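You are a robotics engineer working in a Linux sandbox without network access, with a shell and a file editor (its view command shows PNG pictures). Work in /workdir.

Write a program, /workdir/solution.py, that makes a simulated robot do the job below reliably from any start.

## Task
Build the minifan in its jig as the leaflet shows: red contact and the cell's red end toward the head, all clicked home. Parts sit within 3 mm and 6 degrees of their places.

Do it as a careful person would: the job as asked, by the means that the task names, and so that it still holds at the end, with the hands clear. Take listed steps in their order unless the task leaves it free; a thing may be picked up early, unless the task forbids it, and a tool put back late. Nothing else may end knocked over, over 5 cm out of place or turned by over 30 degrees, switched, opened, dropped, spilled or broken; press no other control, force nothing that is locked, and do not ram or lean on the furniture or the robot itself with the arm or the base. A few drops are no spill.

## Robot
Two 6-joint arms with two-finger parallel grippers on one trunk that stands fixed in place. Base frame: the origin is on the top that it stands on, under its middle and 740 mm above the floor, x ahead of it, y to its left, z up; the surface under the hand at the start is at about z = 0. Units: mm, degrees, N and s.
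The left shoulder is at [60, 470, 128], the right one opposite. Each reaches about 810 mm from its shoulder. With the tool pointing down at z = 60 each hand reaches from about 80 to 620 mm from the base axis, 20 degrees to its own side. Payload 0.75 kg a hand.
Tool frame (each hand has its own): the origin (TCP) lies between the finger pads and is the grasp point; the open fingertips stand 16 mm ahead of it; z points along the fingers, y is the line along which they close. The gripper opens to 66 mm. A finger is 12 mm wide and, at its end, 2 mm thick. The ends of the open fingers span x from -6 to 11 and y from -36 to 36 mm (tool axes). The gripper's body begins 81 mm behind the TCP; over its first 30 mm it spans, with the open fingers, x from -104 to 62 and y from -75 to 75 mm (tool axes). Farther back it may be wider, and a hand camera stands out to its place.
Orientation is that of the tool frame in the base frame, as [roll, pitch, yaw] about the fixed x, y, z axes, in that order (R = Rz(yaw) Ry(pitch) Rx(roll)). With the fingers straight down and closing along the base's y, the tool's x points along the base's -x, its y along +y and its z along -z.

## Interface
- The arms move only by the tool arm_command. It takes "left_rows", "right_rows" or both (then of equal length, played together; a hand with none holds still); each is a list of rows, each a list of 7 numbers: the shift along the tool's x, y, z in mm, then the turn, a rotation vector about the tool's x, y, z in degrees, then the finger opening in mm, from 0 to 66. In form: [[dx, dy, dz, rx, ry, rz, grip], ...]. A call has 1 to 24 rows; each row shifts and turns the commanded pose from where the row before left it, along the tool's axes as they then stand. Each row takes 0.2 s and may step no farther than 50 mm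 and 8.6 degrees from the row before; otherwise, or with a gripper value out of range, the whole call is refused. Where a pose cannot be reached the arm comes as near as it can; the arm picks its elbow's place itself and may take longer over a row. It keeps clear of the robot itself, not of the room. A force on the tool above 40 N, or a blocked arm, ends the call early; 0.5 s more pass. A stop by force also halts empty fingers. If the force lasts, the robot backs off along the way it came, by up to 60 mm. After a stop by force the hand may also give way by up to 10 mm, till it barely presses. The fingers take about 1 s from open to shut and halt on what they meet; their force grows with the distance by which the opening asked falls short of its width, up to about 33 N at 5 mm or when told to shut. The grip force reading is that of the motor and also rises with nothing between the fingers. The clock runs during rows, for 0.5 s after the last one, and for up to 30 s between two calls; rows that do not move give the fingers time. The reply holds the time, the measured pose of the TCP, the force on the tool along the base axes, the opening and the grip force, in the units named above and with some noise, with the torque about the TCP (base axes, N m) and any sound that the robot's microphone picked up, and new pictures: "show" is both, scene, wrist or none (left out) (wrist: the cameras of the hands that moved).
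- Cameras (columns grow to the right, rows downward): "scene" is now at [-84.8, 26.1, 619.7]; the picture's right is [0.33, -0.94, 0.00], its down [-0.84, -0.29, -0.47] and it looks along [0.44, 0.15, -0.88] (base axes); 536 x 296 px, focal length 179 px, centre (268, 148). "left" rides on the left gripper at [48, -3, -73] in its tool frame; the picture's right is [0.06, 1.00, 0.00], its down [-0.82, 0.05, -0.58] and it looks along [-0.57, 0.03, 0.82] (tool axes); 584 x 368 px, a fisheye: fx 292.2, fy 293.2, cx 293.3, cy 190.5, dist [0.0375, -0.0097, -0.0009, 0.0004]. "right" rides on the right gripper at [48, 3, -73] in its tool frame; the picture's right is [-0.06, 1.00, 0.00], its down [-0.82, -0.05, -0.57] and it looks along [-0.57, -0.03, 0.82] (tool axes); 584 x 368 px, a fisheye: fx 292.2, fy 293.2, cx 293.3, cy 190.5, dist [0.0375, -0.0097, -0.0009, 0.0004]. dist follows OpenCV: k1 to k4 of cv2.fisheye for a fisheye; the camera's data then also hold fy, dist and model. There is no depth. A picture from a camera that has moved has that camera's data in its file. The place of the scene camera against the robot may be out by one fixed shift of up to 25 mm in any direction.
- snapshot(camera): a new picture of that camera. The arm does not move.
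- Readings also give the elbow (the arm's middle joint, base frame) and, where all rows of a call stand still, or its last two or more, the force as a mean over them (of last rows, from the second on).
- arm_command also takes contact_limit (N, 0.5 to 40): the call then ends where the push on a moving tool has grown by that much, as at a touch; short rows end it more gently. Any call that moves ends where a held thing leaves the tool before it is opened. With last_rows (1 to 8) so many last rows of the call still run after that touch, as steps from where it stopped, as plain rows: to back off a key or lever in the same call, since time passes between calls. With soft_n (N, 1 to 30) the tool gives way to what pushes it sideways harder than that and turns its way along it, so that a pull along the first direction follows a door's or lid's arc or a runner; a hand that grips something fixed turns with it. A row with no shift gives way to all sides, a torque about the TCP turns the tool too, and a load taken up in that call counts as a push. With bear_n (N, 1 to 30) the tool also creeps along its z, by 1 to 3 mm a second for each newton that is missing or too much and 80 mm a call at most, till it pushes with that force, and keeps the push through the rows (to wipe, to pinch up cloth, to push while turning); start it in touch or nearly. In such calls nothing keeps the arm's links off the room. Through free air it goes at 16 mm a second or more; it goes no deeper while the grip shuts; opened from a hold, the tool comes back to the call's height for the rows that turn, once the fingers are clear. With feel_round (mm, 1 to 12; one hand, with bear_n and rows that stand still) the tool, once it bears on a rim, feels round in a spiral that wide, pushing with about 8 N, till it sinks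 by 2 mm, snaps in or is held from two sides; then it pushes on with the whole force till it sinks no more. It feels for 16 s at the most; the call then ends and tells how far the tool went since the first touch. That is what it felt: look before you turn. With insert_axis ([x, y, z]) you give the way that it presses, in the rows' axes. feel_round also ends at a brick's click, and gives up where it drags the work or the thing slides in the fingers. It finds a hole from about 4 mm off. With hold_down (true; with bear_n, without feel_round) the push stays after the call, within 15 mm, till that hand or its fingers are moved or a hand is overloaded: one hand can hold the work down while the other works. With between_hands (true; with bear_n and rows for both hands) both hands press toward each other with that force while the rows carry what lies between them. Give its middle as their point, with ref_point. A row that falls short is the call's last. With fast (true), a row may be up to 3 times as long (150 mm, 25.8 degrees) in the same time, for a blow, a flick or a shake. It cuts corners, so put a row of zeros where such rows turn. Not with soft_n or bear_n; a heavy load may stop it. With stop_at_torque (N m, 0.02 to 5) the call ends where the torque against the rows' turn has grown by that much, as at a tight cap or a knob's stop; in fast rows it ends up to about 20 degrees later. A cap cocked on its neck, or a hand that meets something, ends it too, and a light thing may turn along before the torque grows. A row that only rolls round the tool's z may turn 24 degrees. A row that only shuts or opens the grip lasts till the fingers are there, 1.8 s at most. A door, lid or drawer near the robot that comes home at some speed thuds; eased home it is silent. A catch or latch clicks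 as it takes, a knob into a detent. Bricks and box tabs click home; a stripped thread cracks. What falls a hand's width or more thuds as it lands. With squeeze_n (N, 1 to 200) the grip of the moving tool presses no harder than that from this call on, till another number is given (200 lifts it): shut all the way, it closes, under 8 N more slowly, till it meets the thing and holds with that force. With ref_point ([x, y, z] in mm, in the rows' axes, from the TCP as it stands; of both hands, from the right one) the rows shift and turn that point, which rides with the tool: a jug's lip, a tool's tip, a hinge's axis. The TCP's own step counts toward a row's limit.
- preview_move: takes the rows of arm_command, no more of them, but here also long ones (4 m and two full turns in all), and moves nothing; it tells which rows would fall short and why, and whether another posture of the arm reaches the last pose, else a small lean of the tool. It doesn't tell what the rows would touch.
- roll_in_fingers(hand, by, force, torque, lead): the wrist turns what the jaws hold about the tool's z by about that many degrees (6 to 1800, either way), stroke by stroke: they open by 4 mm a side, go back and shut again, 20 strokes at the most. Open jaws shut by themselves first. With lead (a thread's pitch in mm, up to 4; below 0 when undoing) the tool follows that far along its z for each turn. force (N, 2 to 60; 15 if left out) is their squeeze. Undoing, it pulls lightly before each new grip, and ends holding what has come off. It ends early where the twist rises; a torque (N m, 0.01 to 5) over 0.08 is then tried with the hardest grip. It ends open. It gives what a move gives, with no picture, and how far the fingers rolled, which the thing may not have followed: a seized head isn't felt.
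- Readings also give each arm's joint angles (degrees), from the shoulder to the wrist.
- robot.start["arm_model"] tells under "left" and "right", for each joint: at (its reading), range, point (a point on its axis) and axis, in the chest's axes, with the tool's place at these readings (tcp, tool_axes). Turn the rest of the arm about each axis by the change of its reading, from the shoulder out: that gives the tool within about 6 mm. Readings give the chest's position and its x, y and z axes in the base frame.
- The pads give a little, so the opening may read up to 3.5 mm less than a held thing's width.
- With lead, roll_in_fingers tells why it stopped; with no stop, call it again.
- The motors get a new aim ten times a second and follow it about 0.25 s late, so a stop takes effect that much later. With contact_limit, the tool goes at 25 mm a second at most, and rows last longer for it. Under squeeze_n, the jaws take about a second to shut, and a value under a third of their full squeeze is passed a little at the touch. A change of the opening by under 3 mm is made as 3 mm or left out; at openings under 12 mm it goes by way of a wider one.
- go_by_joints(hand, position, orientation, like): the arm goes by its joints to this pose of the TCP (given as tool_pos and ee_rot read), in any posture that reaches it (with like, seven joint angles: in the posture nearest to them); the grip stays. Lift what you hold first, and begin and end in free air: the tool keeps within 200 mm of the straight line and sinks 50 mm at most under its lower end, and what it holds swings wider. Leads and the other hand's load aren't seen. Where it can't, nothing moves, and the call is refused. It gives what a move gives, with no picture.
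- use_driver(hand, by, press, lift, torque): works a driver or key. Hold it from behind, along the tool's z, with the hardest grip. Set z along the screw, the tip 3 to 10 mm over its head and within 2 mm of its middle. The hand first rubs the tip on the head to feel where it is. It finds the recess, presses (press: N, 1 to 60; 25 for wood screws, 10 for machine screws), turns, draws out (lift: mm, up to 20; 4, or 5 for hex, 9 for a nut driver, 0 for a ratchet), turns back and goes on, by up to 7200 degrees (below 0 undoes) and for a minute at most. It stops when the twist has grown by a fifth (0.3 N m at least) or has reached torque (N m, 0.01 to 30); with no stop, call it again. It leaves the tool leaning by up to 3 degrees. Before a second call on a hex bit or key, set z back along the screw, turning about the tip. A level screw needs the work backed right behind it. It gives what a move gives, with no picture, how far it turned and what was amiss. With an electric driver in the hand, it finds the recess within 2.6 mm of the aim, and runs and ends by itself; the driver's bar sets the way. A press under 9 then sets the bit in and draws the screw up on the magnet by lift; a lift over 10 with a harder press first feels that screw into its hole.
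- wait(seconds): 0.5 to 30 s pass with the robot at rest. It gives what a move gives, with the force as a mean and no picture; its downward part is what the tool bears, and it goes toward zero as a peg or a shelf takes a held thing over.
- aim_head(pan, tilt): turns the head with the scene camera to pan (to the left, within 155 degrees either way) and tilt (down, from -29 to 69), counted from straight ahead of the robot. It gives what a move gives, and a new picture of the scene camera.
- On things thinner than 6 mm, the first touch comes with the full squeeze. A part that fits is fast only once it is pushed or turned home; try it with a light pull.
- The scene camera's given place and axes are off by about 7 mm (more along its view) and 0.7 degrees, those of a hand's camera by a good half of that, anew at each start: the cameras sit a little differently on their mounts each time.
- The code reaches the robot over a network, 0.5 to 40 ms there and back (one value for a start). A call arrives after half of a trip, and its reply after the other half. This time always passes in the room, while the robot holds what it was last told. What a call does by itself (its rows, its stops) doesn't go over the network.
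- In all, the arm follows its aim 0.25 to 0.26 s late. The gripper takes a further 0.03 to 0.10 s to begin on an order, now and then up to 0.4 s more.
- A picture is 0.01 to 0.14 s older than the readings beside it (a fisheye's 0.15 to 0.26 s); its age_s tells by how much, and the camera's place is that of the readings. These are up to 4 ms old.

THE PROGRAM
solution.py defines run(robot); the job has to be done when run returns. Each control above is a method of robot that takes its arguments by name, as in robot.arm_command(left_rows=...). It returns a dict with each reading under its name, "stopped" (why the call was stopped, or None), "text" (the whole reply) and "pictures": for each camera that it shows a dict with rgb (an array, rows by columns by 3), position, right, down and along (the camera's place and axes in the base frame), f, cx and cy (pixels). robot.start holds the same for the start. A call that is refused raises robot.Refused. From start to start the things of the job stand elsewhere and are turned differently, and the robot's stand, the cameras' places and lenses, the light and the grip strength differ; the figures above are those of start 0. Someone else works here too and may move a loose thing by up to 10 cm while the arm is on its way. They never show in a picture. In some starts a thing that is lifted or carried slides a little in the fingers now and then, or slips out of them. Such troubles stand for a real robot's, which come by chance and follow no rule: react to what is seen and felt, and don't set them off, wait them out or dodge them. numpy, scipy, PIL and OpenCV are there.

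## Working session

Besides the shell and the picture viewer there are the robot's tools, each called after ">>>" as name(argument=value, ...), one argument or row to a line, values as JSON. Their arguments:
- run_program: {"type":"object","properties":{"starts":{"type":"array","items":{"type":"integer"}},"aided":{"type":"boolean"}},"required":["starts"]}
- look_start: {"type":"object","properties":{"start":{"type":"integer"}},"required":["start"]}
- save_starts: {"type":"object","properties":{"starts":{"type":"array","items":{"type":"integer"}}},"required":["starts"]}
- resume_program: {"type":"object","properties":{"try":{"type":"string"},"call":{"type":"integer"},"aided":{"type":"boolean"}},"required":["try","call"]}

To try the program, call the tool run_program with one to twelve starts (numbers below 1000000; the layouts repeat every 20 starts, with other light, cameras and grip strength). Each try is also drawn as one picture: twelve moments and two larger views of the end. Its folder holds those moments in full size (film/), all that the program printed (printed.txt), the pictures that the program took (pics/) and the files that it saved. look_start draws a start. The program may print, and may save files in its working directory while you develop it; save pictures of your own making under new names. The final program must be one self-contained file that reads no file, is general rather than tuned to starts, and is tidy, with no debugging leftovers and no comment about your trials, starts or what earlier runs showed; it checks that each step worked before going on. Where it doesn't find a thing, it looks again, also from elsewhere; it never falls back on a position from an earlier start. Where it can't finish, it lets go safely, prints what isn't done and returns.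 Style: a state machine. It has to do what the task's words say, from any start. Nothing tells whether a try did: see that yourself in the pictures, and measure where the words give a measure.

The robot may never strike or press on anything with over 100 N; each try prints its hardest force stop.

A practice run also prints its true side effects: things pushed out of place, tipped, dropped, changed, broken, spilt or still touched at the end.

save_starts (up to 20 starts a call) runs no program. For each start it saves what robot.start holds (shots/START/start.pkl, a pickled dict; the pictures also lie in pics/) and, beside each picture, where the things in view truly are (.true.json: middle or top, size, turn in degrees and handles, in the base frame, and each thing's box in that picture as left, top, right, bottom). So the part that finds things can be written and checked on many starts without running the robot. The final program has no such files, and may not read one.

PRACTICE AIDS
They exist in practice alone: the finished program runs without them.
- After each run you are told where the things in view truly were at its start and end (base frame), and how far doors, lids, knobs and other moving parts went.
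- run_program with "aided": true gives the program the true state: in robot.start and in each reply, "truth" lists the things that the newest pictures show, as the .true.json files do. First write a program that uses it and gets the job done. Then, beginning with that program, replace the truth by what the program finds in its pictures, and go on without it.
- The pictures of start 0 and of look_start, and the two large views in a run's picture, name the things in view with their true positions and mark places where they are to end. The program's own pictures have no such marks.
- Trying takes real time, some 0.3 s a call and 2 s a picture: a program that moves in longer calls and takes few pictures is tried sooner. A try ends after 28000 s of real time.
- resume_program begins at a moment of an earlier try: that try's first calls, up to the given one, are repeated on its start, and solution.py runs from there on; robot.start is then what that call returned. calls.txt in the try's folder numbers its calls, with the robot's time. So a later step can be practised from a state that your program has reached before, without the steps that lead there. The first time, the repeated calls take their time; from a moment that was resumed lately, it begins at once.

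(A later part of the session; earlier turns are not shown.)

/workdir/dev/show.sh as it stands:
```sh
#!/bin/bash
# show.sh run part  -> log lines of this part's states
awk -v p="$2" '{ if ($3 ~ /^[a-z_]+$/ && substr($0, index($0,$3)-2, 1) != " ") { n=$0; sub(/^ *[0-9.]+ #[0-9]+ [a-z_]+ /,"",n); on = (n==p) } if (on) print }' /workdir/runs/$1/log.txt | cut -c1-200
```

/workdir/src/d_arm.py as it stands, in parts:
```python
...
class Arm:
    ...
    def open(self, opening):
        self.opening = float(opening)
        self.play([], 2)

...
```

```bash
cd /workdir; cat src/b_model.py; cat src/d_arm.py
```

```text
# ---------------------------------------------------------------- the kit, the jig and the hand
# The jig's frame has its origin on the board under the middle of the fan's head, with x from
# the handle to the head. A part's frame has its origin under its middle and the jig's axes.

PAINTS = {
    "table": ((115, 140, 110), (115, 140, 110)),
    "wood": ((195, 155, 100), (125, 95, 60)),
    "label": ((205, 190, 150), (205, 190, 150)),
    "block": ((150, 98, 58), (85, 55, 32)),
    "teal": ((55, 160, 140), (22, 88, 76)),
    "teal floor": ((45, 128, 112), (22, 88, 76)),
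    "gap": ((100, 88, 52), (100, 88, 52)),
    "white": ((200, 195, 182), (130, 124, 112)),
    "lip": ((75, 62, 45), (75, 62, 45)),
    "grey": ((62, 60, 58), (36, 30, 25)),
    "black": ((52, 52, 50), (26, 24, 20)),
    "hole": ((35, 25, 15), (35, 25, 15)),
    "red": ((195, 48, 42), (115, 28, 22)),
    "blue": ((55, 92, 160), (32, 52, 98)),
    "green": ((35, 105, 48), (18, 55, 25)),
    "orange": ((210, 98, 35), (135, 60, 20)),
    "yellow": ((205, 160, 35), (125, 95, 20)),
    "brass": ((170, 128, 35), (125, 90, 20)),
    "steel": ((165, 160, 152), (125, 100, 68)),
    "switch": ((125, 120, 112), (26, 24, 20)),
    "tin": ((135, 110, 75), (115, 90, 55)),
    "finger": ((40, 38, 34), (36, 34, 30)),
    "knuckle": ((40, 38, 34), (36, 34, 30)),
}
MATT = ("table", "wood", "label", "gap", "lip", "hole", "finger", "knuckle")
GLARE = 110

# The colours that things are found by: the least and most of each tone, and the paints that pass.
COLOURS = {
    "blue": ((-0.6, -3, 0), (0.05, -0.2, 3), ("blue", "teal", "teal floor")),
    "green": ((-3, 0.05, 0), (-0.08, 0.55, 3), ("green", "teal", "teal floor", "table")),
    "white": ((-0.1, 0, 2.1), (0.19, 0.29, 3), ("white", "steel", "switch", "label")),
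    "yellow": ((0.15, 0.85, 0), (0.5, 3, 3), ("yellow", "brass")),
    "teal": ((-3, -1, 0), (-0.6, 0.03, 3), ("teal", "teal floor")),
    "orange": ((0.5, 0.5, 0), (1.05, 3, 3), ("orange", "block", "red")),
    "red": ((0.85, 0.35, 0), (3, 0.9, 3), ("red",)),
    "dark": ((-0.1, -0.1, 0), (0.33, 0.36, 2.03), ("grey", "black", "hole", "gap", "lip", "switch")),
}


def turned(degrees):
    return pose(rpy=(0, 0, degrees))


def mirrored(paint, xs, ys, zs):
    return [box(paint, xs, side * np.array(ys), zs) for side in (1, -1)]


def spokes(paint, half_width, zs):
    return [box(paint, (18, 50), (-half_width, half_width), zs, at=turned(angle))
            for angle in range(0, 360, 18)]


def holder(x, y):
    """The slotted block that a contact stands in."""
    sides = [((s * 2.6, s * 7.4), (-18.4, 18.4)) for s in (1, -1)]
    ends = [((-7.4, 7.4), (s * 14, s * 18.4)) for s in (1, -1)]
    return [box("block", xs, ys, (0, 5.8), at=pose((x, y, 0))) for xs, ys in sides + ends]


def slot(x, way):
    """The walls round a contact's slot; way points toward the cell."""
    def span(*offsets):
        return [x + way * offset for offset in offsets]
    return [box("teal", span(-4.7, -2.2), (-19, 19), (0, 9.4)),
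            *mirrored("teal", span(-4.7, 7.3), (13.2, 19), (0, 9.4)),
            *mirrored("teal", span(2.2, 7.3), (9.3, 19), (0, 9.4)),
            *mirrored("hole", span(-2.2, 2.2), (9.3, 13.2), (0, FLOOR + 0.1))]


def contact(paint):
    plate = box(paint, (-1.8, 1.8), (-12.8, 12.8), (0, 16.9))
    pad = box("tin", (-2, 2), (-5.1, 5.1), (3, 14.5))
    plate.glossy = pad.glossy = True
    return [plate, pad]


def finger(side):
    blade = [(-1.5, 0, 16), (8, 0, 16), (-1.5, 2, 16), (8, 2, 16),
             (-21.5, 5.8, -36), (18.8, 5.8, -36), (-21.5, 8, -36), (18.8, 23.5, -36)]
    section = [(19, -33), (27, -41), (28.5, -50), (25, -60), (-30, -60), (-21, -36)]
    knuckle = [(x, y, z) for x, z in section for y in (6.5, 80)]
    return [hull(paint, np.array(points) * (1, side, 1))
            for paint, points in (("finger", blade), ("knuckle", knuckle))]


FINGERS = {side: finger(side) for side in (1, -1)}

BOARD_X, BOARD_Y, BOARD_TOP = (-226.7, 83), (-370, 370), 21
FLOOR = 2.6
SHELL_PLAY = (0.5, 0.5, 0.25)     # how far the shell can shift and turn in the jig

BOARD = [
    box("wood", BOARD_X, BOARD_Y, (-BOARD_TOP, 0)),
    *[box("block", (52.7, 65.9), (-11.1, 11.1), (0, 6.9), at=turned(angle))
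      for angle in (0, 62.4, -62.4, 135, -135)],
    *mirrored("block", (-76.1, -56.8), (20.1, 58.9), (0, 6.9)),
    *mirrored("block", (-172, -139.9), (20.1, 34), (0, 6.9)),
    box("label", (-222, -202), (208, 360), (0, 0.2)),
    *holder(-117, -125), *holder(-117, -205),
    *[box("block", (-27.9, 23.9), (y - 2.8, y + 2.8), (0, 4.8)) for y in (-315.3, -294.7)],
]
SHELL = [
    disc("teal", 52.1, (0, 16), 49.6),
    disc("gap", 50, (0, 0.1)),
    disc("teal floor", 19.8, (0, FLOOR)),
    disc("teal", 14.6, (0, 6.8), 12.2),
    disc("teal floor", 35.9, (0, FLOOR), 33.9),
    *spokes("teal floor", 1.3, (0, FLOOR)),
    box("teal floor", (-177.4, -47), (-20, 20), (0, FLOOR), [(0, 0, 51)]),
    *mirrored("teal", (-177.4, -47.5), (17.9, 20.1), (0, 9.5)),
    *mirrored("teal", (-177.4, -175.7), (4.7, 19), (0, 9.5)),
    *slot(-159.45, 1), *slot(-89.7, -1),
    disc("teal", 2, (0, 11.8), at=pose((-169.7, 0, 0))),
    *[disc(paint, radius, (0, height), at=pose((-60.5, y, 0))) for y in (9.5, -9.5)
      for paint, radius, height in (("teal", 1.7, 9.6), ("teal floor", 3.2, 5.1))],
    box("teal floor", (-80, -77), (-8, 8), (0, 5.1)),
    box("red", (-106.3, -103.5), (-6.3, 6.3), (0, FLOOR + 0.1)),
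    box("red", (-111.2, -98.6), (-1.4, 1.4), (0, FLOOR + 0.1)),
    box("black", (-147.3, -144.5), (-6.3, 6.3), (0, FLOOR + 0.1)),
]
BLADE = [(x, side * y, z) for x, y in ((10, 4.3), (25, 9.5), (36, 11.5), (41.5, 8.5), (44, 0.5))
         for side in (1, -1) for z in (-0.6, 0.6)]
LYING = pose((0, 0, 9.1), (0, 90, 0))


@dataclass(eq=False)
class Part:
    """A part of the kit: how it looks, where it belongs and how it is handled."""

    name: str
    solids: list
    colour: str               # the colour that it is found by
    period: float             # the turn after which it looks the same, 0 if it is round
    seat: tuple               # its place in the finished fan
    mouth: float              # how far above its seat it first meets the fan
    grip: tuple               # where the middle of the fingertips goes
    width: float              # its width between the fingers
    clicks: bool = False      # whether it latches, or just sits in its place
    any_side: bool = False    # whether the fingers may close along any line, not only along y
    berth: float = 0          # how far it keeps toward the handle while it sinks past the grille

    @property
    def outline(self):
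        return np.concatenate([apply(solid.at, solid.outline) for solid in self.solids])

    @property
    def top(self):
        return self.outline[:, 2].max()


KIT = [
    Part("motor",
         [disc("steel", 12, (0, 12.3)), disc("brass", 3.7, (1, 16.3)), disc("brass", 2.4, (1, 24.5))],
         "white", 0, (0, 0, FLOOR), 4.2, (0, 0, 7.5), 24, any_side=True),
    Part("motor clamp",
         [disc("grey", 17.3, (0, 15.3), 4.8), disc("hole", 9, (0, 1))],
         "dark", 0, (0, 0, 2.3), 9, (0, 0, 6), 34.6, clicks=True, any_side=True),
    Part("rotor",
         [disc("yellow", 12.6, (0, 14.6)),
          *[hull("yellow", BLADE, at=turned(angle) @ pose((0, 0, 4.5), (20, 0, 0)))
            for angle in range(-90, 270, 72)]],
         "yellow", 72, (0, 0, 19.8), 7.3, (0, 0, 9.5), 25.2, clicks=True, any_side=True),
    Part("grille",
         [disc("white", 52.1, (3.9, 27.5), 49.5), disc("lip", 49.3, (0, 3.9), 47.3),
          disc("white", 19.2, (25.2, 27.5)), disc("white", 36, (25.2, 27.5), 33.8),
          disc("white", 12.9, (25.2, 36.7)), *spokes("white", 1.4, (25.2, 27.5))],
         "white", 18, (0, 0, 10.3), 5.7, (0, 0, 31), 25.8, clicks=True, any_side=True),
    Part("centre cap",
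         [disc("teal", 15.7, (0, 11.2))],
         "teal", 0, (0, 0, 38.4), 8.6, (0, 0, 4.5), 31.4, clicks=True, any_side=True),
    Part("circuit board",
         [box("green", (-11.8, 11.8), (-14, 14), (0, 2.1), [(7.5, 9.4, 2.1), (7.5, -9.4, 2.1)]),
          box("switch", (-6, 6), (-6, 6), (1, 10.1)), disc("black", 2.4, (1, 14.6)),
          box("steel", (-11.8, -8), (-3.6, 3.6), (1, 4.4))],
         "green", 360, (-68, 0, 5.3), 4.5, (0, 0, 5.5), 12),
    Part("button",
         [disc("orange", 6.5, (0, 11.5))],
         "orange", 0, (-68, 0, 15.5), 4.4, (0, 0, 5), 13, clicks=True, any_side=True),
    Part("switch cover",
         [box("white", (-15.2, 15.2), (-20, 20), (4.3, 19.9)), disc("hole", 7.1, (5, 20)),
          box("lip", (-13.2, 13.2), (-17.7, 17.7), (0, 5))],
         "white", 180, (-68, 0, 4.5), 6, (0, 0, 10), 40, clicks=True, berth=2),
    Part("red contact", contact("red"), "red", 180, (-89.7, 0, FLOOR), 6.8, (0, 0, 11), 25.6),
    Part("black contact", contact("black"), "dark", 180, (-159.45, 0, FLOOR), 6.8, (0, 0, 11), 25.6),
    Part("cell",
         [disc("blue", 9.1, (-32.4, 21.3), at=LYING), disc("red", 9.1, (21.3, 32.4), at=LYING),
          disc("tin", 7, (-32.5, 0), at=LYING)],
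         "blue", 360, (-124.55, 0, FLOOR), 16.9, (0, 0, 8.5), 18.2),
    Part("strap eye",
         [box("orange", (4.4, 15.4), (-7.1, 7.1), (0, 13.1), [(10, 0, 2.1)]),
          disc("hole", 3, (0, 1), at=pose((10, 0, 0))),
          disc("orange", 8.2, (1.1, 6.7), 4, at=pose((-7.6, 0, 0))),
          disc("lip", 5, (1.2, 1.3), at=pose((-7.6, 0, 0))),
          box("orange", (-1.5, 5.6), (-4.2, 4.2), (1.1, 6.7))],
         "orange", 360, (-179.7, 0, FLOOR), 9.2, (10, 0, 9.5), 14.2),
    Part("battery lid",
         [box("white", (-47.1, 47.1), (-20, 20), (4.4, 20.1)),
          box("lip", (-45.1, 45.1), (-17.7, 17.7), (0, 5))],
         "white", 180, (-131.3, 0, 4.4), 16.3, (0, 0, 10), 40, clicks=True),
]


# ---------------------------------------------------------------- the arms

class Chain:
    """The kinematics of one arm in the base frame, as its motors read them."""

    JOINTS = [0, 1, 3, 4, 5, 6]

    def __init__(self, model, chest):
        self.rest = np.array(model["at"])[self.JOINTS]
        self.limits = np.array(model["range"])[self.JOINTS]
        self.points = np.array(model["point"])[self.JOINTS] + chest
        axes = np.array(model["axis"])[self.JOINTS]
        self.axes = axes / np.linalg.norm(axes, axis=1, keepdims=True)
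        self.tool = pose(np.array(model["tcp"]) + chest)
        self.tool[:3, :3] = Rotation.from_matrix(np.array(model["tool_axes"]).T).as_matrix()

    def forward(self, q):
        """The tool's pose, and its shift and turn (base axes) for a degree of each joint."""
        turns = Rotation.from_rotvec(self.axes * (q - self.rest)[:, None], degrees=True).as_matrix()
        T, axes, points = np.eye(4), np.zeros((6, 3)), np.zeros((6, 3))
        for k, turn in enumerate(turns):
            axes[k], points[k] = T[:3, :3] @ self.axes[k], apply(T, self.points[k])
            T[:3, :3] = T[:3, :3] @ turn
            T[:3, 3] = points[k] - T[:3, :3] @ self.points[k]
        T = T @ self.tool
        return T, np.c_[np.radians(np.cross(axes, T[:3, 3] - points)), axes].T

    def solve(self, goal, q):
        """The joints near q that come closest to a pose, and by how much they miss it."""
        for _ in range(40):
            T, jacobian = self.forward(q)
            miss = difference(goal, T)
            if norm(miss) < 1e-3:
                break
            step = np.linalg.solve(jacobian.T @ jacobian + 1e-3 * np.eye(6), jacobian.T @ miss)
            q = q + step / max(1, np.abs(step).max() / 20)
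            q[:5] = np.clip(q[:5], *self.limits[:5].T)
        return q, norm(miss)


class Calibration:
    """Where a hand truly is in the jig's frame, learnt from its pictures by a Kalman filter.

    The state holds the error of the jig's pose, the joints' zero errors, the error of the
    hand's mount and a small local error that is forgotten as the hand moves on.
    """

    SPREAD = np.r_[30, 30, 4, 0.5, 0.5, 4, 1, 1.5, 1.5, 3, 3, 3,
                   1.5, 1.5, 1.5, 0.5, 0.5, 0.5, 0.3, 0.3, 0.3, 0.15, 0.15, 0.15]

    def __init__(self, chain, jig):
        self.chain, self.jig = chain, jig
        self.state, self.cover = np.zeros(24), np.diag(self.SPREAD ** 2)

    def frames(self, state):
        return twist(state[:6]) @ inv(self.jig), twist(state[12:18]) @ twist(state[18:])

    def hand(self, q, state=None):
        state = self.state if state is None else state
        base, mount = self.frames(state)
        return base @ self.chain.forward(q + state[6:12])[0] @ mount

    def joints(self, hand, q):
        base, mount = self.frames(self.state)
        q, miss = self.chain.solve(inv(base) @ hand @ inv(mount), q + self.state[6:12])
        return q - self.state[6:12], miss

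    def forget(self, distance):
        kept = np.ones(24)
        kept[18:] = np.exp(-distance / 40)
        self.state = self.state * kept
        self.cover = self.cover * np.outer(kept, kept) + np.diag((1 - kept ** 2) * self.SPREAD ** 2)

    def loosen(self):
        """Allows for the shell having shifted in the jig under a push."""
        self.cover[[0, 1, 5], [0, 1, 5]] += np.square(SHELL_PLAY)

    def doubt(self, q):
        """A root of the covariance of the hand's pose, and the state's gain for it."""
        back = inv(self.hand(q))
        slopes = np.stack([untwist(back @ self.hand(q, self.state + d))
                           for d in 0.01 * np.eye(24)], 1) / 0.01
        root = np.linalg.cholesky(slopes @ self.cover @ slopes.T)
        return root, self.cover @ slopes.T @ np.linalg.inv(root).T

    def learn(self, gain, found, cover):
        self.state = self.state + gain @ found
        self.cover = self.cover - gain @ (np.eye(6) - cover) @ gain.T


class Arm:
    """One arm, moved in the jig's frame with its joints' sag and friction made up for."""

    STIFFNESS = np.radians([600, 320, 380, 70, 75, 30])       # N m a degree
    FRICTION = np.array([0.1, 0.8, 0.3, 0.1, 0.2, 0.1])       # degrees of lag, at first guess
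    SCATTER = np.array([0.05, 0.2, 0.2, 0.15, 0.2, 0.2])      # how that lag varies between moves
    DEAD = np.array([0.02, 0.08, 0.06, 0.06, 0.06, 0.15])     # moves that are not worth making

    def __init__(self, robot, side):
        start = robot.start
        self.robot, self.side = robot, side
        self.sign = 1 if side == "left" else -1
        self.chain = Chain(start["arm_model"][side], np.array(start["chest position"]))
        self.calibration = Calibration(self.chain, pose((0, 0, BOARD_TOP)))
        self.read(start)
        self.command, self.opening = self.tool, 66.0
        self.way = np.zeros(6)
        self.lag = np.c_[np.zeros(6), self.FRICTION]
        self.lag_cover = np.array([np.diag([f + 0.2, 0.4 * f]) ** 2 for f in self.FRICTION])
        picture = start["pictures"][side]
        self.lenses = {shrink: Lens(picture, shrink) for shrink in (1, 2)}
        self.camera = inv(self.tool) @ camera_pose(picture)
        self.snapped = False

    @property
    def hand(self):
        return self.calibration.hand(self.q)

    def read(self, reply):
        self.tool = pose(reply[self.side + "_tool_pos"], reply[self.side + "_ee_rot"])
        angles = np.array(reply[self.side + "_joint angles"])[Chain.JOINTS]
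        self.q = self.chain.solve(self.tool, angles)[0]
        self.gap = reply[self.side + "_finger_gap"]

    def send(self, rows, **options):
        before = self.tool
        reply = self.robot.arm_command(**{self.side + "_rows": rows}, **options)
        self.read(reply)
        self.calibration.forget(norm(untwist(inv(before) @ self.tool) * (1, 1, 1, 2, 2, 2)))
        self.snapped |= "snap" in str(reply.get("heard"))
        if reply["stopped"] or "out of reach" in reply["text"]:
            self.command = self.tool
            raise Stopped(reply["stopped"] or "out of reach")
        return reply

    def play(self, poses, still=0, **options):
        """Commands the tool through poses in the base frame, then lets it rest for some rows."""
        steps = []
        for goal in poses:
            count = int(max(np.linalg.norm(untwist(inv(self.command) @ goal).reshape(2, 3), axis=1)
                            / (45, 8))) + 1
            for left in range(count, 0, -1):
                steps.append(untwist(inv(self.command) @ goal) / left)
                self.command = self.command @ twist(steps[-1])
        rows = [[*map(float, step), self.opening] for step in steps + [np.zeros(6)] * still]
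        for first in range(0, len(rows), 24):
            reply = self.send(rows[first:first + 24], **options)
        return reply

    def picture(self):
        return self.play([], 1, show="wrist")["pictures"][self.side]["rgb"]

    def open(self, opening):
        self.opening = float(opening)
        self.play([], 2)

    def aim(self, q, push=0.0):
        """The command that brings the joints to q and has them push down with a force."""
        load = self.chain.forward(q)[1][2] * -push / np.radians(1000) / self.STIFFNESS
        need = q + load - self.q
        self.way = np.where(np.abs(need) > self.DEAD, np.sign(need), self.way)
        return self.chain.forward(q + load + self.lag[:, 0] + self.way * self.lag[:, 1])[0]

    def learn_lag(self, q, moved):
        for k, cover in enumerate(self.lag_cover):
            drift = self.FRICTION[k] * min(moved, 300) / 600
            cover[0, 0] += (0.5 * self.SCATTER[k]) ** 2 + drift ** 2
            slope = np.array([1, self.way[k]])
            gain = cover @ slope / (slope @ cover @ slope + self.SCATTER[k] ** 2)
            self.lag[k] += gain * np.clip(q[k] - self.q[k], -2, 2)
            cover -= np.outer(gain, slope @ cover)
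        self.lag[:, 1] = np.clip(self.lag[:, 1], 0.3 * self.FRICTION, 2 * self.FRICTION)

    def outward(self, place):
        """The level direction from the shoulder to a place in the jig's frame."""
        way = place[:2, 3] - apply(inv(self.calibration.jig), self.chain.points[1])[:2]
        return way / norm(way)

    def posture(self, hand):
        """The joints for a pose of the hand, with its roll in range, or None."""
        seed = np.array([40, 20, 80, 0, 70, 0.0])
        turn = yaw_of(hand @ inv(self.calibration.hand(seed)))
        seed[5] = turn * np.sign(self.chain.axes[5, 2])
        q, miss = self.calibration.joints(hand, seed)
        q[5] = wrap(q[5])
        return q if miss < 0.1 else None

    def in_reach(self, hand):
        """A pose, drawn toward the shoulder if the arm would be stretched out there."""
        for _ in range(30):
            q = self.posture(hand)
            if q is not None and q[2] > 25:
                break
            hand = pose((*(-5 * self.outward(hand)), 0)) @ hand
        return hand

    def move(self, goal, speed=150):
        """Takes the hand straight to a pose through free air, at a speed in mm a second."""
        start, first = self.hand, self.q
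        last = self.posture(goal)
        if last is None:
            raise Stopped("out of reach")
        distance = norm(goal[:3, 3] - start[:3, 3])
        count = int(max(distance / speed / 0.2, np.abs(last - first)[3:].max() / 7)) + 1
        poses = []
        for share in np.linspace(0, 1, count + 1)[1:]:
            q = first + share * (last - first)
            between = self.calibration.hand(q)
            between[:3, 3] = start[:3, 3] + share * (goal[:3, 3] - start[:3, 3])
            poses.append(self.aim(self.calibration.joints(between, q)[0]))
        self.play(poses)
        self.learn_lag(last, distance)

    def nudge(self, goal, pivot, weights, push=0.0):
        """One small correction toward a pose; the stiffest joints are asked the least."""
        hand = self.hand @ pose(pivot)
        jacobian = np.stack([difference(self.calibration.hand(self.q + d) @ pose(pivot), hand)
                             for d in 0.01 * np.eye(6)], 1) / 0.01 * weights[:, None]
        miss = difference(goal @ pose(pivot), hand) * weights
        effort = np.diag([2, 3, 2, 0.7, 0.7, 0.3]) ** 2
        q = self.q + np.linalg.solve(jacobian.T @ jacobian + effort, jacobian.T @ miss)
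        self.play([self.aim(q, push)])
        return q

    def ease(self):
        """Stops pushing, without moving."""
        self.play([self.chain.forward(self.q + self.lag[:, 0])[0]])

    def settle(self, goal, pivot, across, height, tries=14):
        """Corrects the hand until a point that it carries is within limits of where it belongs."""
        limits = np.array([across, across, height, 1.0, 1.0, 1.0])
        for done in range(tries + 1):
            miss = difference(goal @ pose(pivot), self.hand @ pose(pivot)) / limits
            if max(norm(miss[:2]), *np.abs(miss[2:])) < 1 + done / 16:
                return True
            if done < tries:
                self.learn_lag(self.nudge(goal, pivot, 3 / limits), 0)
        return False
```

```bash
cd /workdir; python3 - <<'E'
import pickle,numpy as np
log=pickle.load(open('runs/021_start120/log.pkl','rb'))[0]
for i,l in enumerate(log):
    if i<440: continue
    T={t['name']:t for t in l[2].get('truth',[])}
    if l[1].get('show') and 'battery lid' in T:
        print(i,{k:v for k,v in T['battery lid'].items() if k!='box'}, T.get('minifan shell',{}).get('centre'), T.get('minifan shell',{}).get('yaw'))
l=[l for l in log if l[1].get('show')][-1]
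for t in l[2]['truth']: print({k:v for k,v in t.items() if k!='box'})
for i,l in enumerate(log):
    if l[2].get('heard'): print(i,l[2]['heard'], l[2]['t'])
E
ls runs/021_start120/pics | tail -3
```

```text
450 {'name': 'battery lid', 'centre': [447.0, -137.0, 31.0], 'size': [40.0, 94.0, 20.0], 'yaw': -90.0, 'tilt': 0, 'foot_top_z': [21.0, 41.0]} [384.0, 75.0, 29.0] -90.0
453 {'name': 'battery lid', 'centre': [447.0, -137.0, 31.0], 'size': [40.0, 94.0, 20.0], 'yaw': -90.0, 'tilt': 0, 'foot_top_z': [21.0, 41.0]} [384.0, 75.0, 29.0] -90.0
456 {'name': 'battery lid', 'centre': [447.0, -137.0, 31.0], 'size': [40.0, 94.0, 20.0], 'yaw': -90.0, 'tilt': 0, 'foot_top_z': [21.0, 41.0]} None None
458 {'name': 'battery lid', 'centre': [447.0, -137.0, 31.0], 'size': [40.0, 94.0, 20.0], 'yaw': -90.0, 'tilt': 0, 'foot_top_z': [21.0, 41.0]} None None
465 {'name': 'battery lid', 'centre': [447.0, -137.0, 31.0], 'size': [40.0, 94.0, 20.0], 'yaw': -90.0, 'tilt': 0, 'foot_top_z': [21.0, 41.0]} [384.0, 75.0, 29.0] -90.0
467 {'name': 'battery lid', 'centre': [447.0, -137.0, 31.0], 'size': [40.0, 94.0, 20.0], 'yaw': -90.0, 'tilt': 0, 'foot_top_z': [21.0, 41.0]} [384.0, 75.0, 29.0] -90.0
482 {'name': 'battery lid', 'centre': [447.0, -137.0, 31.0], 'size': [40.0, 94.0, 20.0], 'yaw': -90.0, 'tilt': 0, 'foot_top_z': [21.0, 41.0]} [383.0, 75.0, 29.0] -90.0
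485 {'name': 'battery lid', 'centre': [447.0, -137.0, 31.0], 'size': [40.0, 94.0, 20.0], 'yaw': -90.0, 'tilt': 0, 'foot_top_z': [21.0, 41.0]} [383.0, 75.0, 29.0] -90.0
487 {'name': 'battery lid', 'centre': [447.0, -137.0, 31.0], 'size': [40.0, 94.0, 20.0], 'yaw': -90.0, 'tilt': 0, 'foot_top_z': [21.0, 41.0]} [383.0, 75.0, 29.0] -90.0
489 {'name': 'battery lid', 'centre': [447.0, -137.0, 31.0], 'size': [40.0, 94.0, 20.0], 'yaw': -90.0, 'tilt': 0, 'foot_top_z': [21.0, 41.0]} [383.0, 75.0, 29.0] -90.0
496 {'name': 'battery lid', 'centre': [315.0, 76.0, 65.0], 'size': [40.0, 94.0, 20.0], 'yaw': -90.0, 'tilt': 0, 'foot_top_z': [55.0, 75.0]} [383.0, 75.0, 29.0] -90.0
498 {'name': 'battery lid', 'centre': [314.0, 75.0, 58.0], 'size': [40.0, 94.0, 20.0], 'yaw': -90.0, 'tilt': 0, 'foot_top_z': [47.0, 68.0]} [383.0, 75.0, 29.0] -90.0
560 {'name': 'battery lid', 'centre': [315.0, 75.0, 36.0], 'size': [40.0, 94.0, 20.0], 'yaw': -92.0, 'tilt': 1, 'foot_top_z': [26.0, 47.0]} [383.0, 75.0, 29.0] -90.0
{'name': 'small motor', 'centre': [446.0, 76.0, 36.0], 'size': [24.0, 24.0, 25.0], 'yaw': -91.0, 'tilt': 0, 'foot_top_z': [24.0, 49.0]}
{'name': 'circuit board', 'centre': [378.0, 75.0, 34.0], 'size': [28.0, 24.0, 15.0], 'yaw': -90.0, 'tilt': 0, 'foot_top_z': [26.0, 41.0]}
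{'name': 'red contact plate', 'centre': [357.0, 75.0, 32.0], 'size': [26.0, 4.0, 17.0], 'yaw': -90.0, 'tilt': 0, 'foot_top_z': [24.0, 41.0]}
{'name': 'black contact plate', 'centre': [286.0, 75.0, 32.0], 'size': [26.0, 4.0, 17.0], 'yaw': -90.0, 'tilt': 8, 'foot_top_z': [23.0, 41.0]}
{'name': 'battery cell', 'centre': [322.0, 75.0, 32.0], 'size': [18.0, 65.0, 18.0], 'yaw': -90.0, 'tilt': 0, 'foot_top_z': [24.0, 41.0]}
{'name': 'strap eye', 'centre': [266.0, 75.0, 30.0], 'size': [16.0, 31.0, 13.0], 'yaw': -90.0, 'tilt': 1, 'foot_top_z': [23.0, 37.0]}
{'name': 'motor clamp', 'centre': [446.0, 75.0, 31.0], 'size': [35.0, 35.0, 15.0], 'yaw': -91.0, 'tilt': 0, 'foot_top_z': [24.0, 39.0]}
{'name': 'fan rotor', 'centre': [447.0, 73.0, 48.0], 'size': [83.0, 85.0, 15.0], 'yaw': -90.0, 'tilt': 0, 'foot_top_z': [40.0, 55.0]}
{'name': 'fan grille', 'centre': [446.0, 75.0, 50.0], 'size': [104.0, 104.0, 37.0], 'yaw': -90.0, 'tilt': 0, 'foot_top_z': [31.0, 68.0]}
{'name': 'grille centre cap', 'centre': [446.0, 75.0, 65.0], 'size': [32.0, 32.0, 12.0], 'yaw': -89.0, 'tilt': 0, 'foot_top_z': [59.0, 71.0]}
{'name': 'push button', 'centre': [378.0, 75.0, 43.0], 'size': [13.0, 13.0, 12.0], 'yaw': -90.0, 'tilt': 0, 'foot_top_z': [37.0, 49.0]}
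{'name': 'switch cover', 'centre': [378.0, 75.0, 35.0], 'size': [40.0, 30.0, 20.0], 'yaw': -90.0, 'tilt': 0, 'foot_top_z': [25.0, 45.0]}
{'name': 'battery lid', 'centre': [315.0, 75.0, 36.0], 'size': [40.0, 94.0, 20.0], 'yaw': -92.0, 'tilt': 1, 'foot_top_z': [26.0, 47.0]}
{'name': 'minifan shell', 'centre': [383.0, 75.0, 29.0], 'size': [104.0, 230.0, 16.0], 'yaw': -90.0, 'tilt': 0, 'foot_top_z': [21.0, 37.0]}
{'name': 'minifan jig board', 'centre': [375.0, 75.0, 14.0], 'size': [740.0, 310.0, 28.0], 'yaw': -90.0, 'tilt': 0, 'foot_top_z': [0.0, 28.0]}
{'name': 'minifan leaflet', 'centre': [646.0, 78.0, 133.0], 'size': [420.0, 193.0, 265.0], 'yaw': -90.0, 'tilt': 0, 'foot_top_z': [0.0, 265.0]}
72 snap 85.2
109 snap 122.7
146 snap 164.4
182 snap 201.9
247 snap 289.7
333 snap 403.5
558 snap 632.8
546_right.png
609_right.json
609_right.png
```

View /workdir/runs/021_start120/film.png

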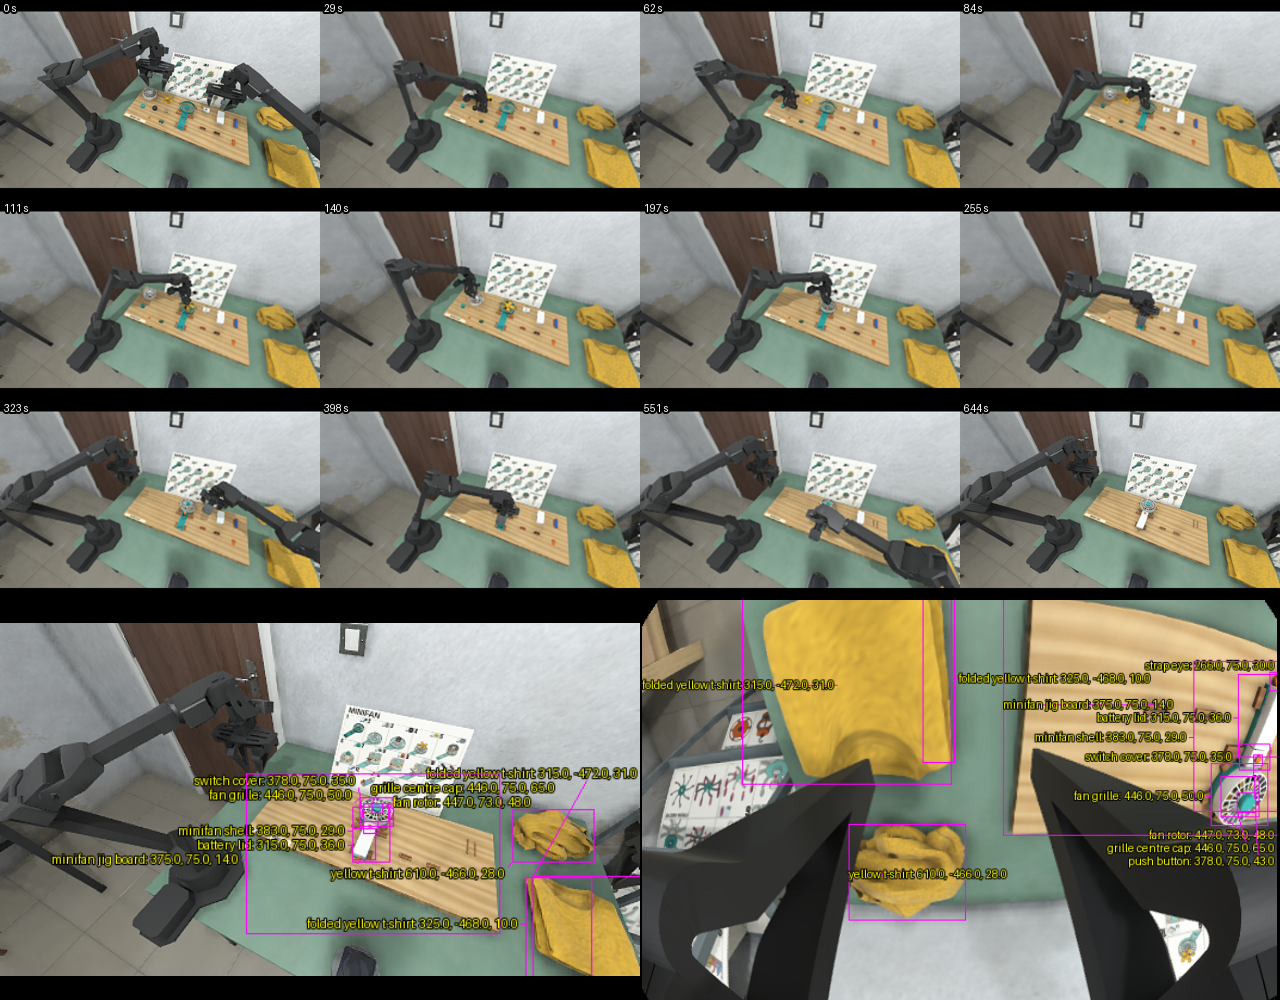

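```bash
cd /workdir; python3 - <<'E'
import pickle,numpy as np,glob
for f in sorted(glob.glob('runs/0*/log.pkl')):
    if f<'runs/014': continue
    try: log=pickle.load(open(f,'rb'))[0]
    except Exception as e: continue
    out={}
    for i,l in enumerate(log):
        if not isinstance(l[1],dict) or not l[1].get('show'): continue
        T={t['name']:t for t in l[2].get('truth',[])}
        for n in ('red contact plate','black contact plate'):
            if n in T and abs(T[n]['centre'][2]-32)<2 and 'minifan shell' in T and abs(T[n]['centre'][1]-T['minifan shell']['centre'][1])<3:
                v=(T[n]['tilt'])
                s=out.setdefault(n[:3],[])
                if not s or s[-1][1]!=v: s.append((i,v))
    print(f[5:-8],out)
E
```

```text
014_start1 {'red': [(403, 0)], 'bla': [(522, 0)]}
014_start13 {'red': [(470, 0)]}
014_start3 {'red': [(414, 0)], 'bla': [(461, 0)]}
014_start4 {'red': [(395, 0)]}
014_start6 {'red': [(382, 0)]}
014_start9 {'red': [(453, 0)]}
015_start20 {'red': [(376, 0)], 'bla': [(420, 0)]}
015_start22 {'red': [(320, 0)], 'bla': [(355, 0)]}
015_start25 {'red': [(382, 0)], 'bla': [(422, 0)]}
015_start27 {'red': [(372, 0)], 'bla': [(410, 0)]}
015_start30 {'red': [(391, 0)], 'bla': [(434, 0)]}
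015_start31 {'red': [(369, 0)], 'bla': [(412, 0)]}
015_start32 {'red': [(359, 0)], 'bla': [(389, 0)]}
015_start34 {'red': [(426, 0)], 'bla': [(465, 0)]}
015_start35 {'red': [(386, 0)], 'bla': [(423, 0)]}
015_start36 {'red': [(333, 0)], 'bla': [(367, 0)]}
015_start37 {'red': [(325, 0)], 'bla': [(358, 0)]}
015_start38 {'red': [(375, 0)], 'bla': [(418, 0)]}
016_start20 {'red': [(781, 0)], 'bla': [(869, 0)]}
016_start22 {'red': [(729, 0)], 'bla': [(797, 0)]}
016_start25 {'red': [(769, 0)], 'bla': [(856, 0)]}
018_start102 {'red': [(351, 0)], 'bla': [(382, 0)]}
018_start106 {'red': [(344, 0)], 'bla': [(391, 0)]}
018_start108 {'red': [(355, 0)], 'bla': [(392, 0)]}
019_start112 {'red': [(369, 0)], 'bla': [(405, 0)]}
019_start113 {'red': [(361, 0)], 'bla': [(414, 0)]}
019_start114 {'red': [(392, 0)], 'bla': [(424, 0)]}
019_start115 {'red': [(389, 0)], 'bla': [(434, 0)]}
019_start116 {'red': [(347, 0)], 'bla': [(383, 0)]}
019_start117 {'red': [(346, 0), (445, 1), (483, 0)], 'bla': [(398, 0)]}
019_start118 {'red': [(416, 0)], 'bla': [(460, 0)]}
019_start119 {'red': [(441, 0)], 'bla': [(490, 0)]}
019_start122 {'red': [(339, 0)], 'bla': [(372, 0)]}
019_start124 {'red': [(343, 0)], 'bla': [(374, 0)]}
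019_start126 {'red': [(342, 0)], 'bla': [(368, 0)]}
019_start142 {'red': [(408, 0), (512, 8), (586, 0)], 'bla': [(444, 0)]}
020_start112 {'red': [(508, 0)]}
020_start114 {'red': [(532, 0)], 'bla': [(593, 0)]}
020_start122 {'bla': [(621, 0)]}
021_start120 {'red': [(372, 0)], 'bla': [(409, 0), (450, 8)]}
021_start121 {'red': [(381, 0)], 'bla': [(430, 0)]}
021_start123 {'red': [(371, 0)], 'bla': [(413, 0)]}
021_start125 {'red': [(362, 0)], 'bla': [(404, 0)]}
021_start127 {'red': [(422, 0)], 'bla': [(461, 0)]}
021_start128 {'red': [(370, 0)], 'bla': [(411, 0)]}
021_start129 {'red': [(338, 0)], 'bla': [(374, 0)]}
021_start130 {'red': [(384, 0)], 'bla': [(420, 0)]}
021_start144 {'red': [(341, 0)], 'bla': [(370, 0)]}
021_start146 {'red': [(365, 0)], 'bla': [(417, 0)]}
021_start162 {'red': [(327, 0)], 'bla': [(375, 0)]}
021_start164 {'red': [(342, 0)], 'bla': [(402, 0)]}
```

```bash
cd /workdir; dev/show.sh 021_start120 "black contact" | tail -40; dev/show.sh 021_start120 "cell" | tail -40
```

```text
 439.4 #373 choose_grasp black contact
 440.6 #374    move left [-91.37   4.13  60.  ] miss [ 0.41 -1.34  0.49  0.12  0.09 -0.19] q [  60.   21.   89.  -21.   63. -114.]
 449.7 #376    move left [-187.99  296.57  241.82] miss [ 5.76 -1.19  2.96  0.63  0.06  0.38] q [ 25. -26. 107.   1.  99.  24.]
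 449.7 #376 approach black contact
 458.8 #378    move right [-116.85 -205.75   76.  ] miss [ 1.51 -2.26  3.68  0.56 -0.17  0.01] q [  59.   12.  101.  -19.   62. -111.]
 459.5 #379    see jig 0.85/864 dhand [-0.19 -0.22 -0.39 -0.16 -0.05 -0.09] black contact 1.00/54 d [ 0.26  0.12 -0.   -0.   -0.   -1.52] at [-116.59 -205.63   -0.     -0.     -0.     -0.68] TRUE [-11
 459.5 #379    search {'black contact': ([-116.6, -206.0], -1)}
 459.5 #379 pick black contact
 461.4 #380    move right [-116.56 -205.97   24.9 ] miss [ 0.39 -4.03 -3.19 -0.4   0.01 -0.27] q [  59.   15.  105.  -21.   55. -106.]
 462.8 #382    settle True 2 [ 0.39 -4.17 -3.19 -0.4   0.01 -0.27] -> [-0.3  -1.61 -0.12 -0.14  0.14  0.31]
 463.6 #383    see jig 0.82/404 dhand [ 0.04  0.05  0.26 -0.08  0.04  0.08] black contact 1.00/79 d [-0.16  0.42 -0.   -0.    0.    0.59] at [-116.72 -205.55   -0.     -0.      0.     -0.45] TRUE [-11
 464.6 #384    move right [-116.72 -205.55   12.5 ] miss [-0.27  0.29 -0.76 -0.29 -0.05  0.3 ] q [  58.   16.  107.  -21.   52. -105.]
 464.6 #384    settle True 0 [-0.26  0.26 -0.75 -0.29 -0.05  0.3 ] -> [-0.26  0.26 -0.75 -0.29 -0.05  0.3 ]
 465.4 #385    see jig 0.71/303 dhand [-0.04  0.14 -0.08 -0.03 -0.04  0.03] black contact 1.00/86 d [ 0.18  0.21 -0.   -0.    0.    0.62] at [-116.54 -205.34   -0.     -0.      0.      0.17] TRUE [-11
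 466.3 #386    settle True 1 [-0.04  0.42 -2.07 -0.26 -0.01  0.89] -> [-0.48 -0.4  -0.39 -0.04  0.11  0.05]
 468.5 #388    move right [-115.57 -205.06   23.23] miss [-0.8   0.86  1.56  0.4  -0.11  0.11] q [  58.   16.  106.  -21.   53. -107.]
 468.5 #388 carry black contact
 469.4 #389    move right [-114.8  -206.03   71.  ] miss [ 0.3   0.7   0.43  0.02  0.04 -0.33] q [  58.   11.  102.  -19.   61. -111.]
 471.5 #390    move right [-158.48   -0.     71.  ] miss [ 1.66 -0.89  3.77  0.32  0.39  0.05] q [  73.   50.   38.  -18.   90. -105.]
 472.4 #391    move right [-158.48   -0.     34.64] miss [-1.02 -0.27  0.95  0.11  0.18 -0.04] q [  73.   50.   44.  -18.   84. -103.]
 472.4 #391 align black contact
 473.2 #392    see jig 0.84/839 dhand [ 0.04  0.21 -0.21 -0.17  0.03 -0.13] black contact 0.88/67 d [-0.08  0.05 -0.   -0.01  0.01 -0.05] at [-158.41    0.36   21.96   -0.29   -0.13   -0.13] TRUE [-15
 473.2 #392       slid? 0.86/66 [-0.23  0.08  0.05 -0.01  1.85 -0.1 ] 2.21
 476.3 #396    settle True 4 [-1.04 -0.36 -5.56  0.29  0.13  0.13] -> [ 0.48  0.34  1.59  0.34 -0.3   0.31]
 477.0 #397    see jig 0.83/827 dhand [ 0.15 -0.09 -0.4  -0.13  0.07  0.02] black contact 0.85/69 d [-0.01  0.1   0.   -0.01  0.02 -0.05] at [-159.82   -0.32   14.73   -0.38    0.39   -0.4 ] TRUE [-16
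 477.0 #397       slid? 0.85/69 [-0.14  0.05  0.18 -0.    1.75 -0.11] 2.11
 478.8 #399    settle True 2 [ 0.37  0.32 -2.33  0.38 -0.39  0.4 ] -> [ 0.18 -0.45 -1.61  0.1  -0.28  0.29]
 478.8 #399 lower black contact
 479.5 #400       bear 3.0 0 off [ 0.53 -0.44  7.55 -0.28  0.09 -0.02] F [0.6 2.8 0.7]
 480.2 #401       bear 3.0 0 off [ 0.46 -0.22  4.48 -0.18  0.08  0.24] F [-0.1  3.2  0.9]
 480.9 #402       bear 3.0 0 off [ 0.35  0.07  2.82 -0.08 -0.01  0.29] F [0.5 1.6 1.1]
 481.6 #403       bear 1.8 0 off [ 0.29 -0.55  0.57 -0.16  0.09  0.27] F [-0.8 -1.1  0.8]
 481.6 #403 press black contact
 482.3 #404       bear 0.5 2 off [ 0.14 -0.01 -1.   -0.06 -0.3   0.52] F [1.8 4.5 8. ]
 483.1 #405       bear 0.5 4 off [ 0.18 -0.05 -1.   -0.16 -0.39  0.49] F [-1.3 -1.4  7.9]
 483.8 #406       bear 0.5 6 off [ 0.18 -0.05 -1.   -0.16 -0.39  0.49] F [-0.9  0.1  9.1]
 484.5 #407 release black contact
 486.8 #409    move right [-156.94   -0.86   35.1 ] miss [-0.53  1.52  3.83  0.25 -0.21  0.19] q [  73.   49.   46.  -19.   83. -103.]
 486.8 #409 verify black contact
 487.5 #410    see jig 0.87/997 dhand [-0.53  0.25  0.04 -0.08  0.01 -0.12] black contact 1.00/70 d [ 0.2  -0.09 -0.17 -0.03  0.73 -0.57] at [-159.38   -0.09    2.43   -0.03    0.73   -0.57] TRUE [-15
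 496.6 #415    search {'cell': ([-3.2, -305.3], 0)}
 496.6 #415 choose_grasp cell
 496.6 #415 approach cell
 503.6 #417    move right [  -3.21 -305.32   73.5 ] miss [-0.01 -2.9  -1.94 -0.23 -0.15 -0.21] q [  36.   12.  100.  -13.   56. -135.]
 504.4 #418    see jig 0.98/481 dhand [ 0.21  0.23 -0.01 -0.15  0.    0.09] cell 1.00/166 d [ 0.27 -0.21 -0.01  0.   -0.   -0.03] at [  -2.94 -305.53   -0.02   -0.     -0.     -0.18] TRUE [  -2 -305] 
 504.4 #418    search {'cell': ([-2.9, -305.5], 0)}
 504.4 #418 pick cell
 506.5 #419    move right [  -2.93 -305.55   26.36] miss [ 0.24 -2.51 -1.67 -0.36 -0.35 -0.09] q [  36.   16.  104.  -14.   48. -132.]
 507.2 #420    settle True 1 [ 0.33 -2.61 -1.62 -0.36 -0.35 -0.09] -> [-0.28 -0.82 -0.73  0.02 -0.17 -0.18]
 507.9 #421    see jig 0.90/216 dhand [0.15 0.34 0.44 0.03 0.01 0.1 ] cell 1.00/239 d [ 0.19  0.16 -0.04  0.   -0.01  0.2 ] at [  -2.74 -305.39   -0.07   -0.     -0.02    0.02] TRUE [  -2 -305] z0 yaw
 509.0 #422    move right [  -2.74 -305.39    9.93] miss [-0.21 -0.7  -1.07 -0.22  0.1   0.31] q [  36.   17.  106.  -16.   45. -130.]
 509.0 #422    settle True 0 [-0.23 -0.71 -1.09 -0.22  0.1   0.31] -> [-0.23 -0.71 -1.09 -0.22  0.1   0.31]
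 509.7 #423    see jig 0.85/211 dhand [-0.26  0.11  0.34  0.11  0.06  0.1 ] cell 1.00/278 d [-0.31  0.35 -0.05  0.   -0.02  0.03] at [  -3.05 -305.04   -0.12    0.     -0.04    0.04] TRUE [  -2 -305] 
 510.6 #424    settle True 1 [-0.27 -0.36 -2.56 -0.24  0.01  0.26] -> [ 0.57  0.42  0.11 -0.24 -0.09  0.26]
 512.6 #426    move right [  -3.74 -305.45   19.96] miss [ 0.72  0.71  1.26  0.26 -0.13  0.06] q [  36.   16.  106.  -16.   47. -131.]
 512.6 #426 carry cell
 513.5 #427    move right [  -4.49 -306.23   68.5 ] miss [-0.37  1.08  1.36  0.38 -0.04  0.1 ] q [  36.   12.  101.  -14.   55. -134.]
 516.5 #428    move right [-125.23    0.     68.5 ] miss [0.09 0.35 2.78 0.54 0.6  0.44] q [  70.   55.   28.  -18.   93. -110.]
 517.2 #429    move right [-125.23    0.     41.59] miss [-0.4  -0.04  5.08  0.8   0.12  0.14] q [  70.   55.   34.  -18.   88. -108.]
 517.2 #429 align cell
 517.9 #430    see jig 0.83/738 dhand [ 0.1  -0.17  0.58 -0.06  0.15  0.01] cell 0.86/189 d [-0.22  0.15  0.18 -0.01 -0.08 -0.3 ] at [-124.23   -0.37   30.32   -0.77   -0.06   -0.4 ] TRUE [-124    0] 
 517.9 #430       slid? 0.88/207 [-0.16  0.15  1.51  0.   -2.84 -0.35] 0.44
 521.2 #434    settle True 4 [-0.32  0.37 -3.82  0.77  0.06  0.4 ] -> [-0.89  0.2  -1.24  0.38 -0.23  0.35]
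 521.9 #435    see jig 0.85/756 dhand [-0.    0.2  -0.1  -0.04  0.02  0.01] cell 0.85/202 d [ 0.02 -0.03 -0.1  -0.   -0.22 -0.24] at [-123.61   -0.04   27.64   -0.43    0.03   -0.58] TRUE [-124    0] 
 521.9 #435       slid? 0.84/195 [ 0.06 -0.05  0.17 -0.01 -2.08 -0.29] 0.46
 525.1 #439    settle True 4 [-0.94  0.04 -5.14  0.43 -0.03  0.58] -> [ 0.02  0.29  1.77  0.41 -0.12  0.23]
 525.1 #439 lower cell
 525.8 #440       bear 3.0 0 off [-0.65 -1.56 11.21 -0.59  0.23 -0.05] F [1.4 4.5 0.3]
 526.5 #441       bear 3.0 0 off [-0.61 -0.4   7.85 -0.3   0.14 -0.03] F [1.5 2.  1.6]
 527.2 #442       bear 3.0 0 off [ 0.4  -0.13  6.49 -0.1   0.04 -0.16] F [-1.8 -5.1 -0.1]
 527.9 #443       bear 3.0 0 off [ 0.57 -0.57  2.83 -0.28  0.04 -0.1 ] F [1.4 3.1 0.8]
 528.6 #444       bear 1.8 0 off [ 0.66 -0.32  1.56 -0.18 -0.05 -0.16] F [0.8 2.2 1.2]
 528.6 #444 press cell
 529.4 #445       bear 0.5 2 off [ 0.77 -0.41  0.57 -0.18 -0.14 -0.25] F [-1.8 -6.4  1.9]
 530.1 #446       bear 0.5 4 off [ 0.76 -0.49  0.47 -0.18 -0.14 -0.15] F [-0.5 -0.2  4.6]
 530.8 #447       bear 0.5 6 off [ 0.53 -0.01 -0.1  -0.09 -0.15  0.09] F [ 2.   3.9 12.8]
 531.5 #448 release cell
 533.7 #450    move right [-124.62   -0.03   32.58] miss [-0.52  0.15 -0.22 -0.    0.09  0.34] q [  69.   53.   37.  -17.   86. -108.]
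 533.7 #450 verify cell
 534.5 #451    see jig 0.81/1042 dhand [ 0.15 -0.17  0.04 -0.05  0.13 -0.03] cell 0.60/131 d [ 0.51 -0.11 -0.36  0.16 -1.08  0.45] at [-123.88   -0.09    2.24    0.16   -1.08    0.45] TRUE [-124    0]
```

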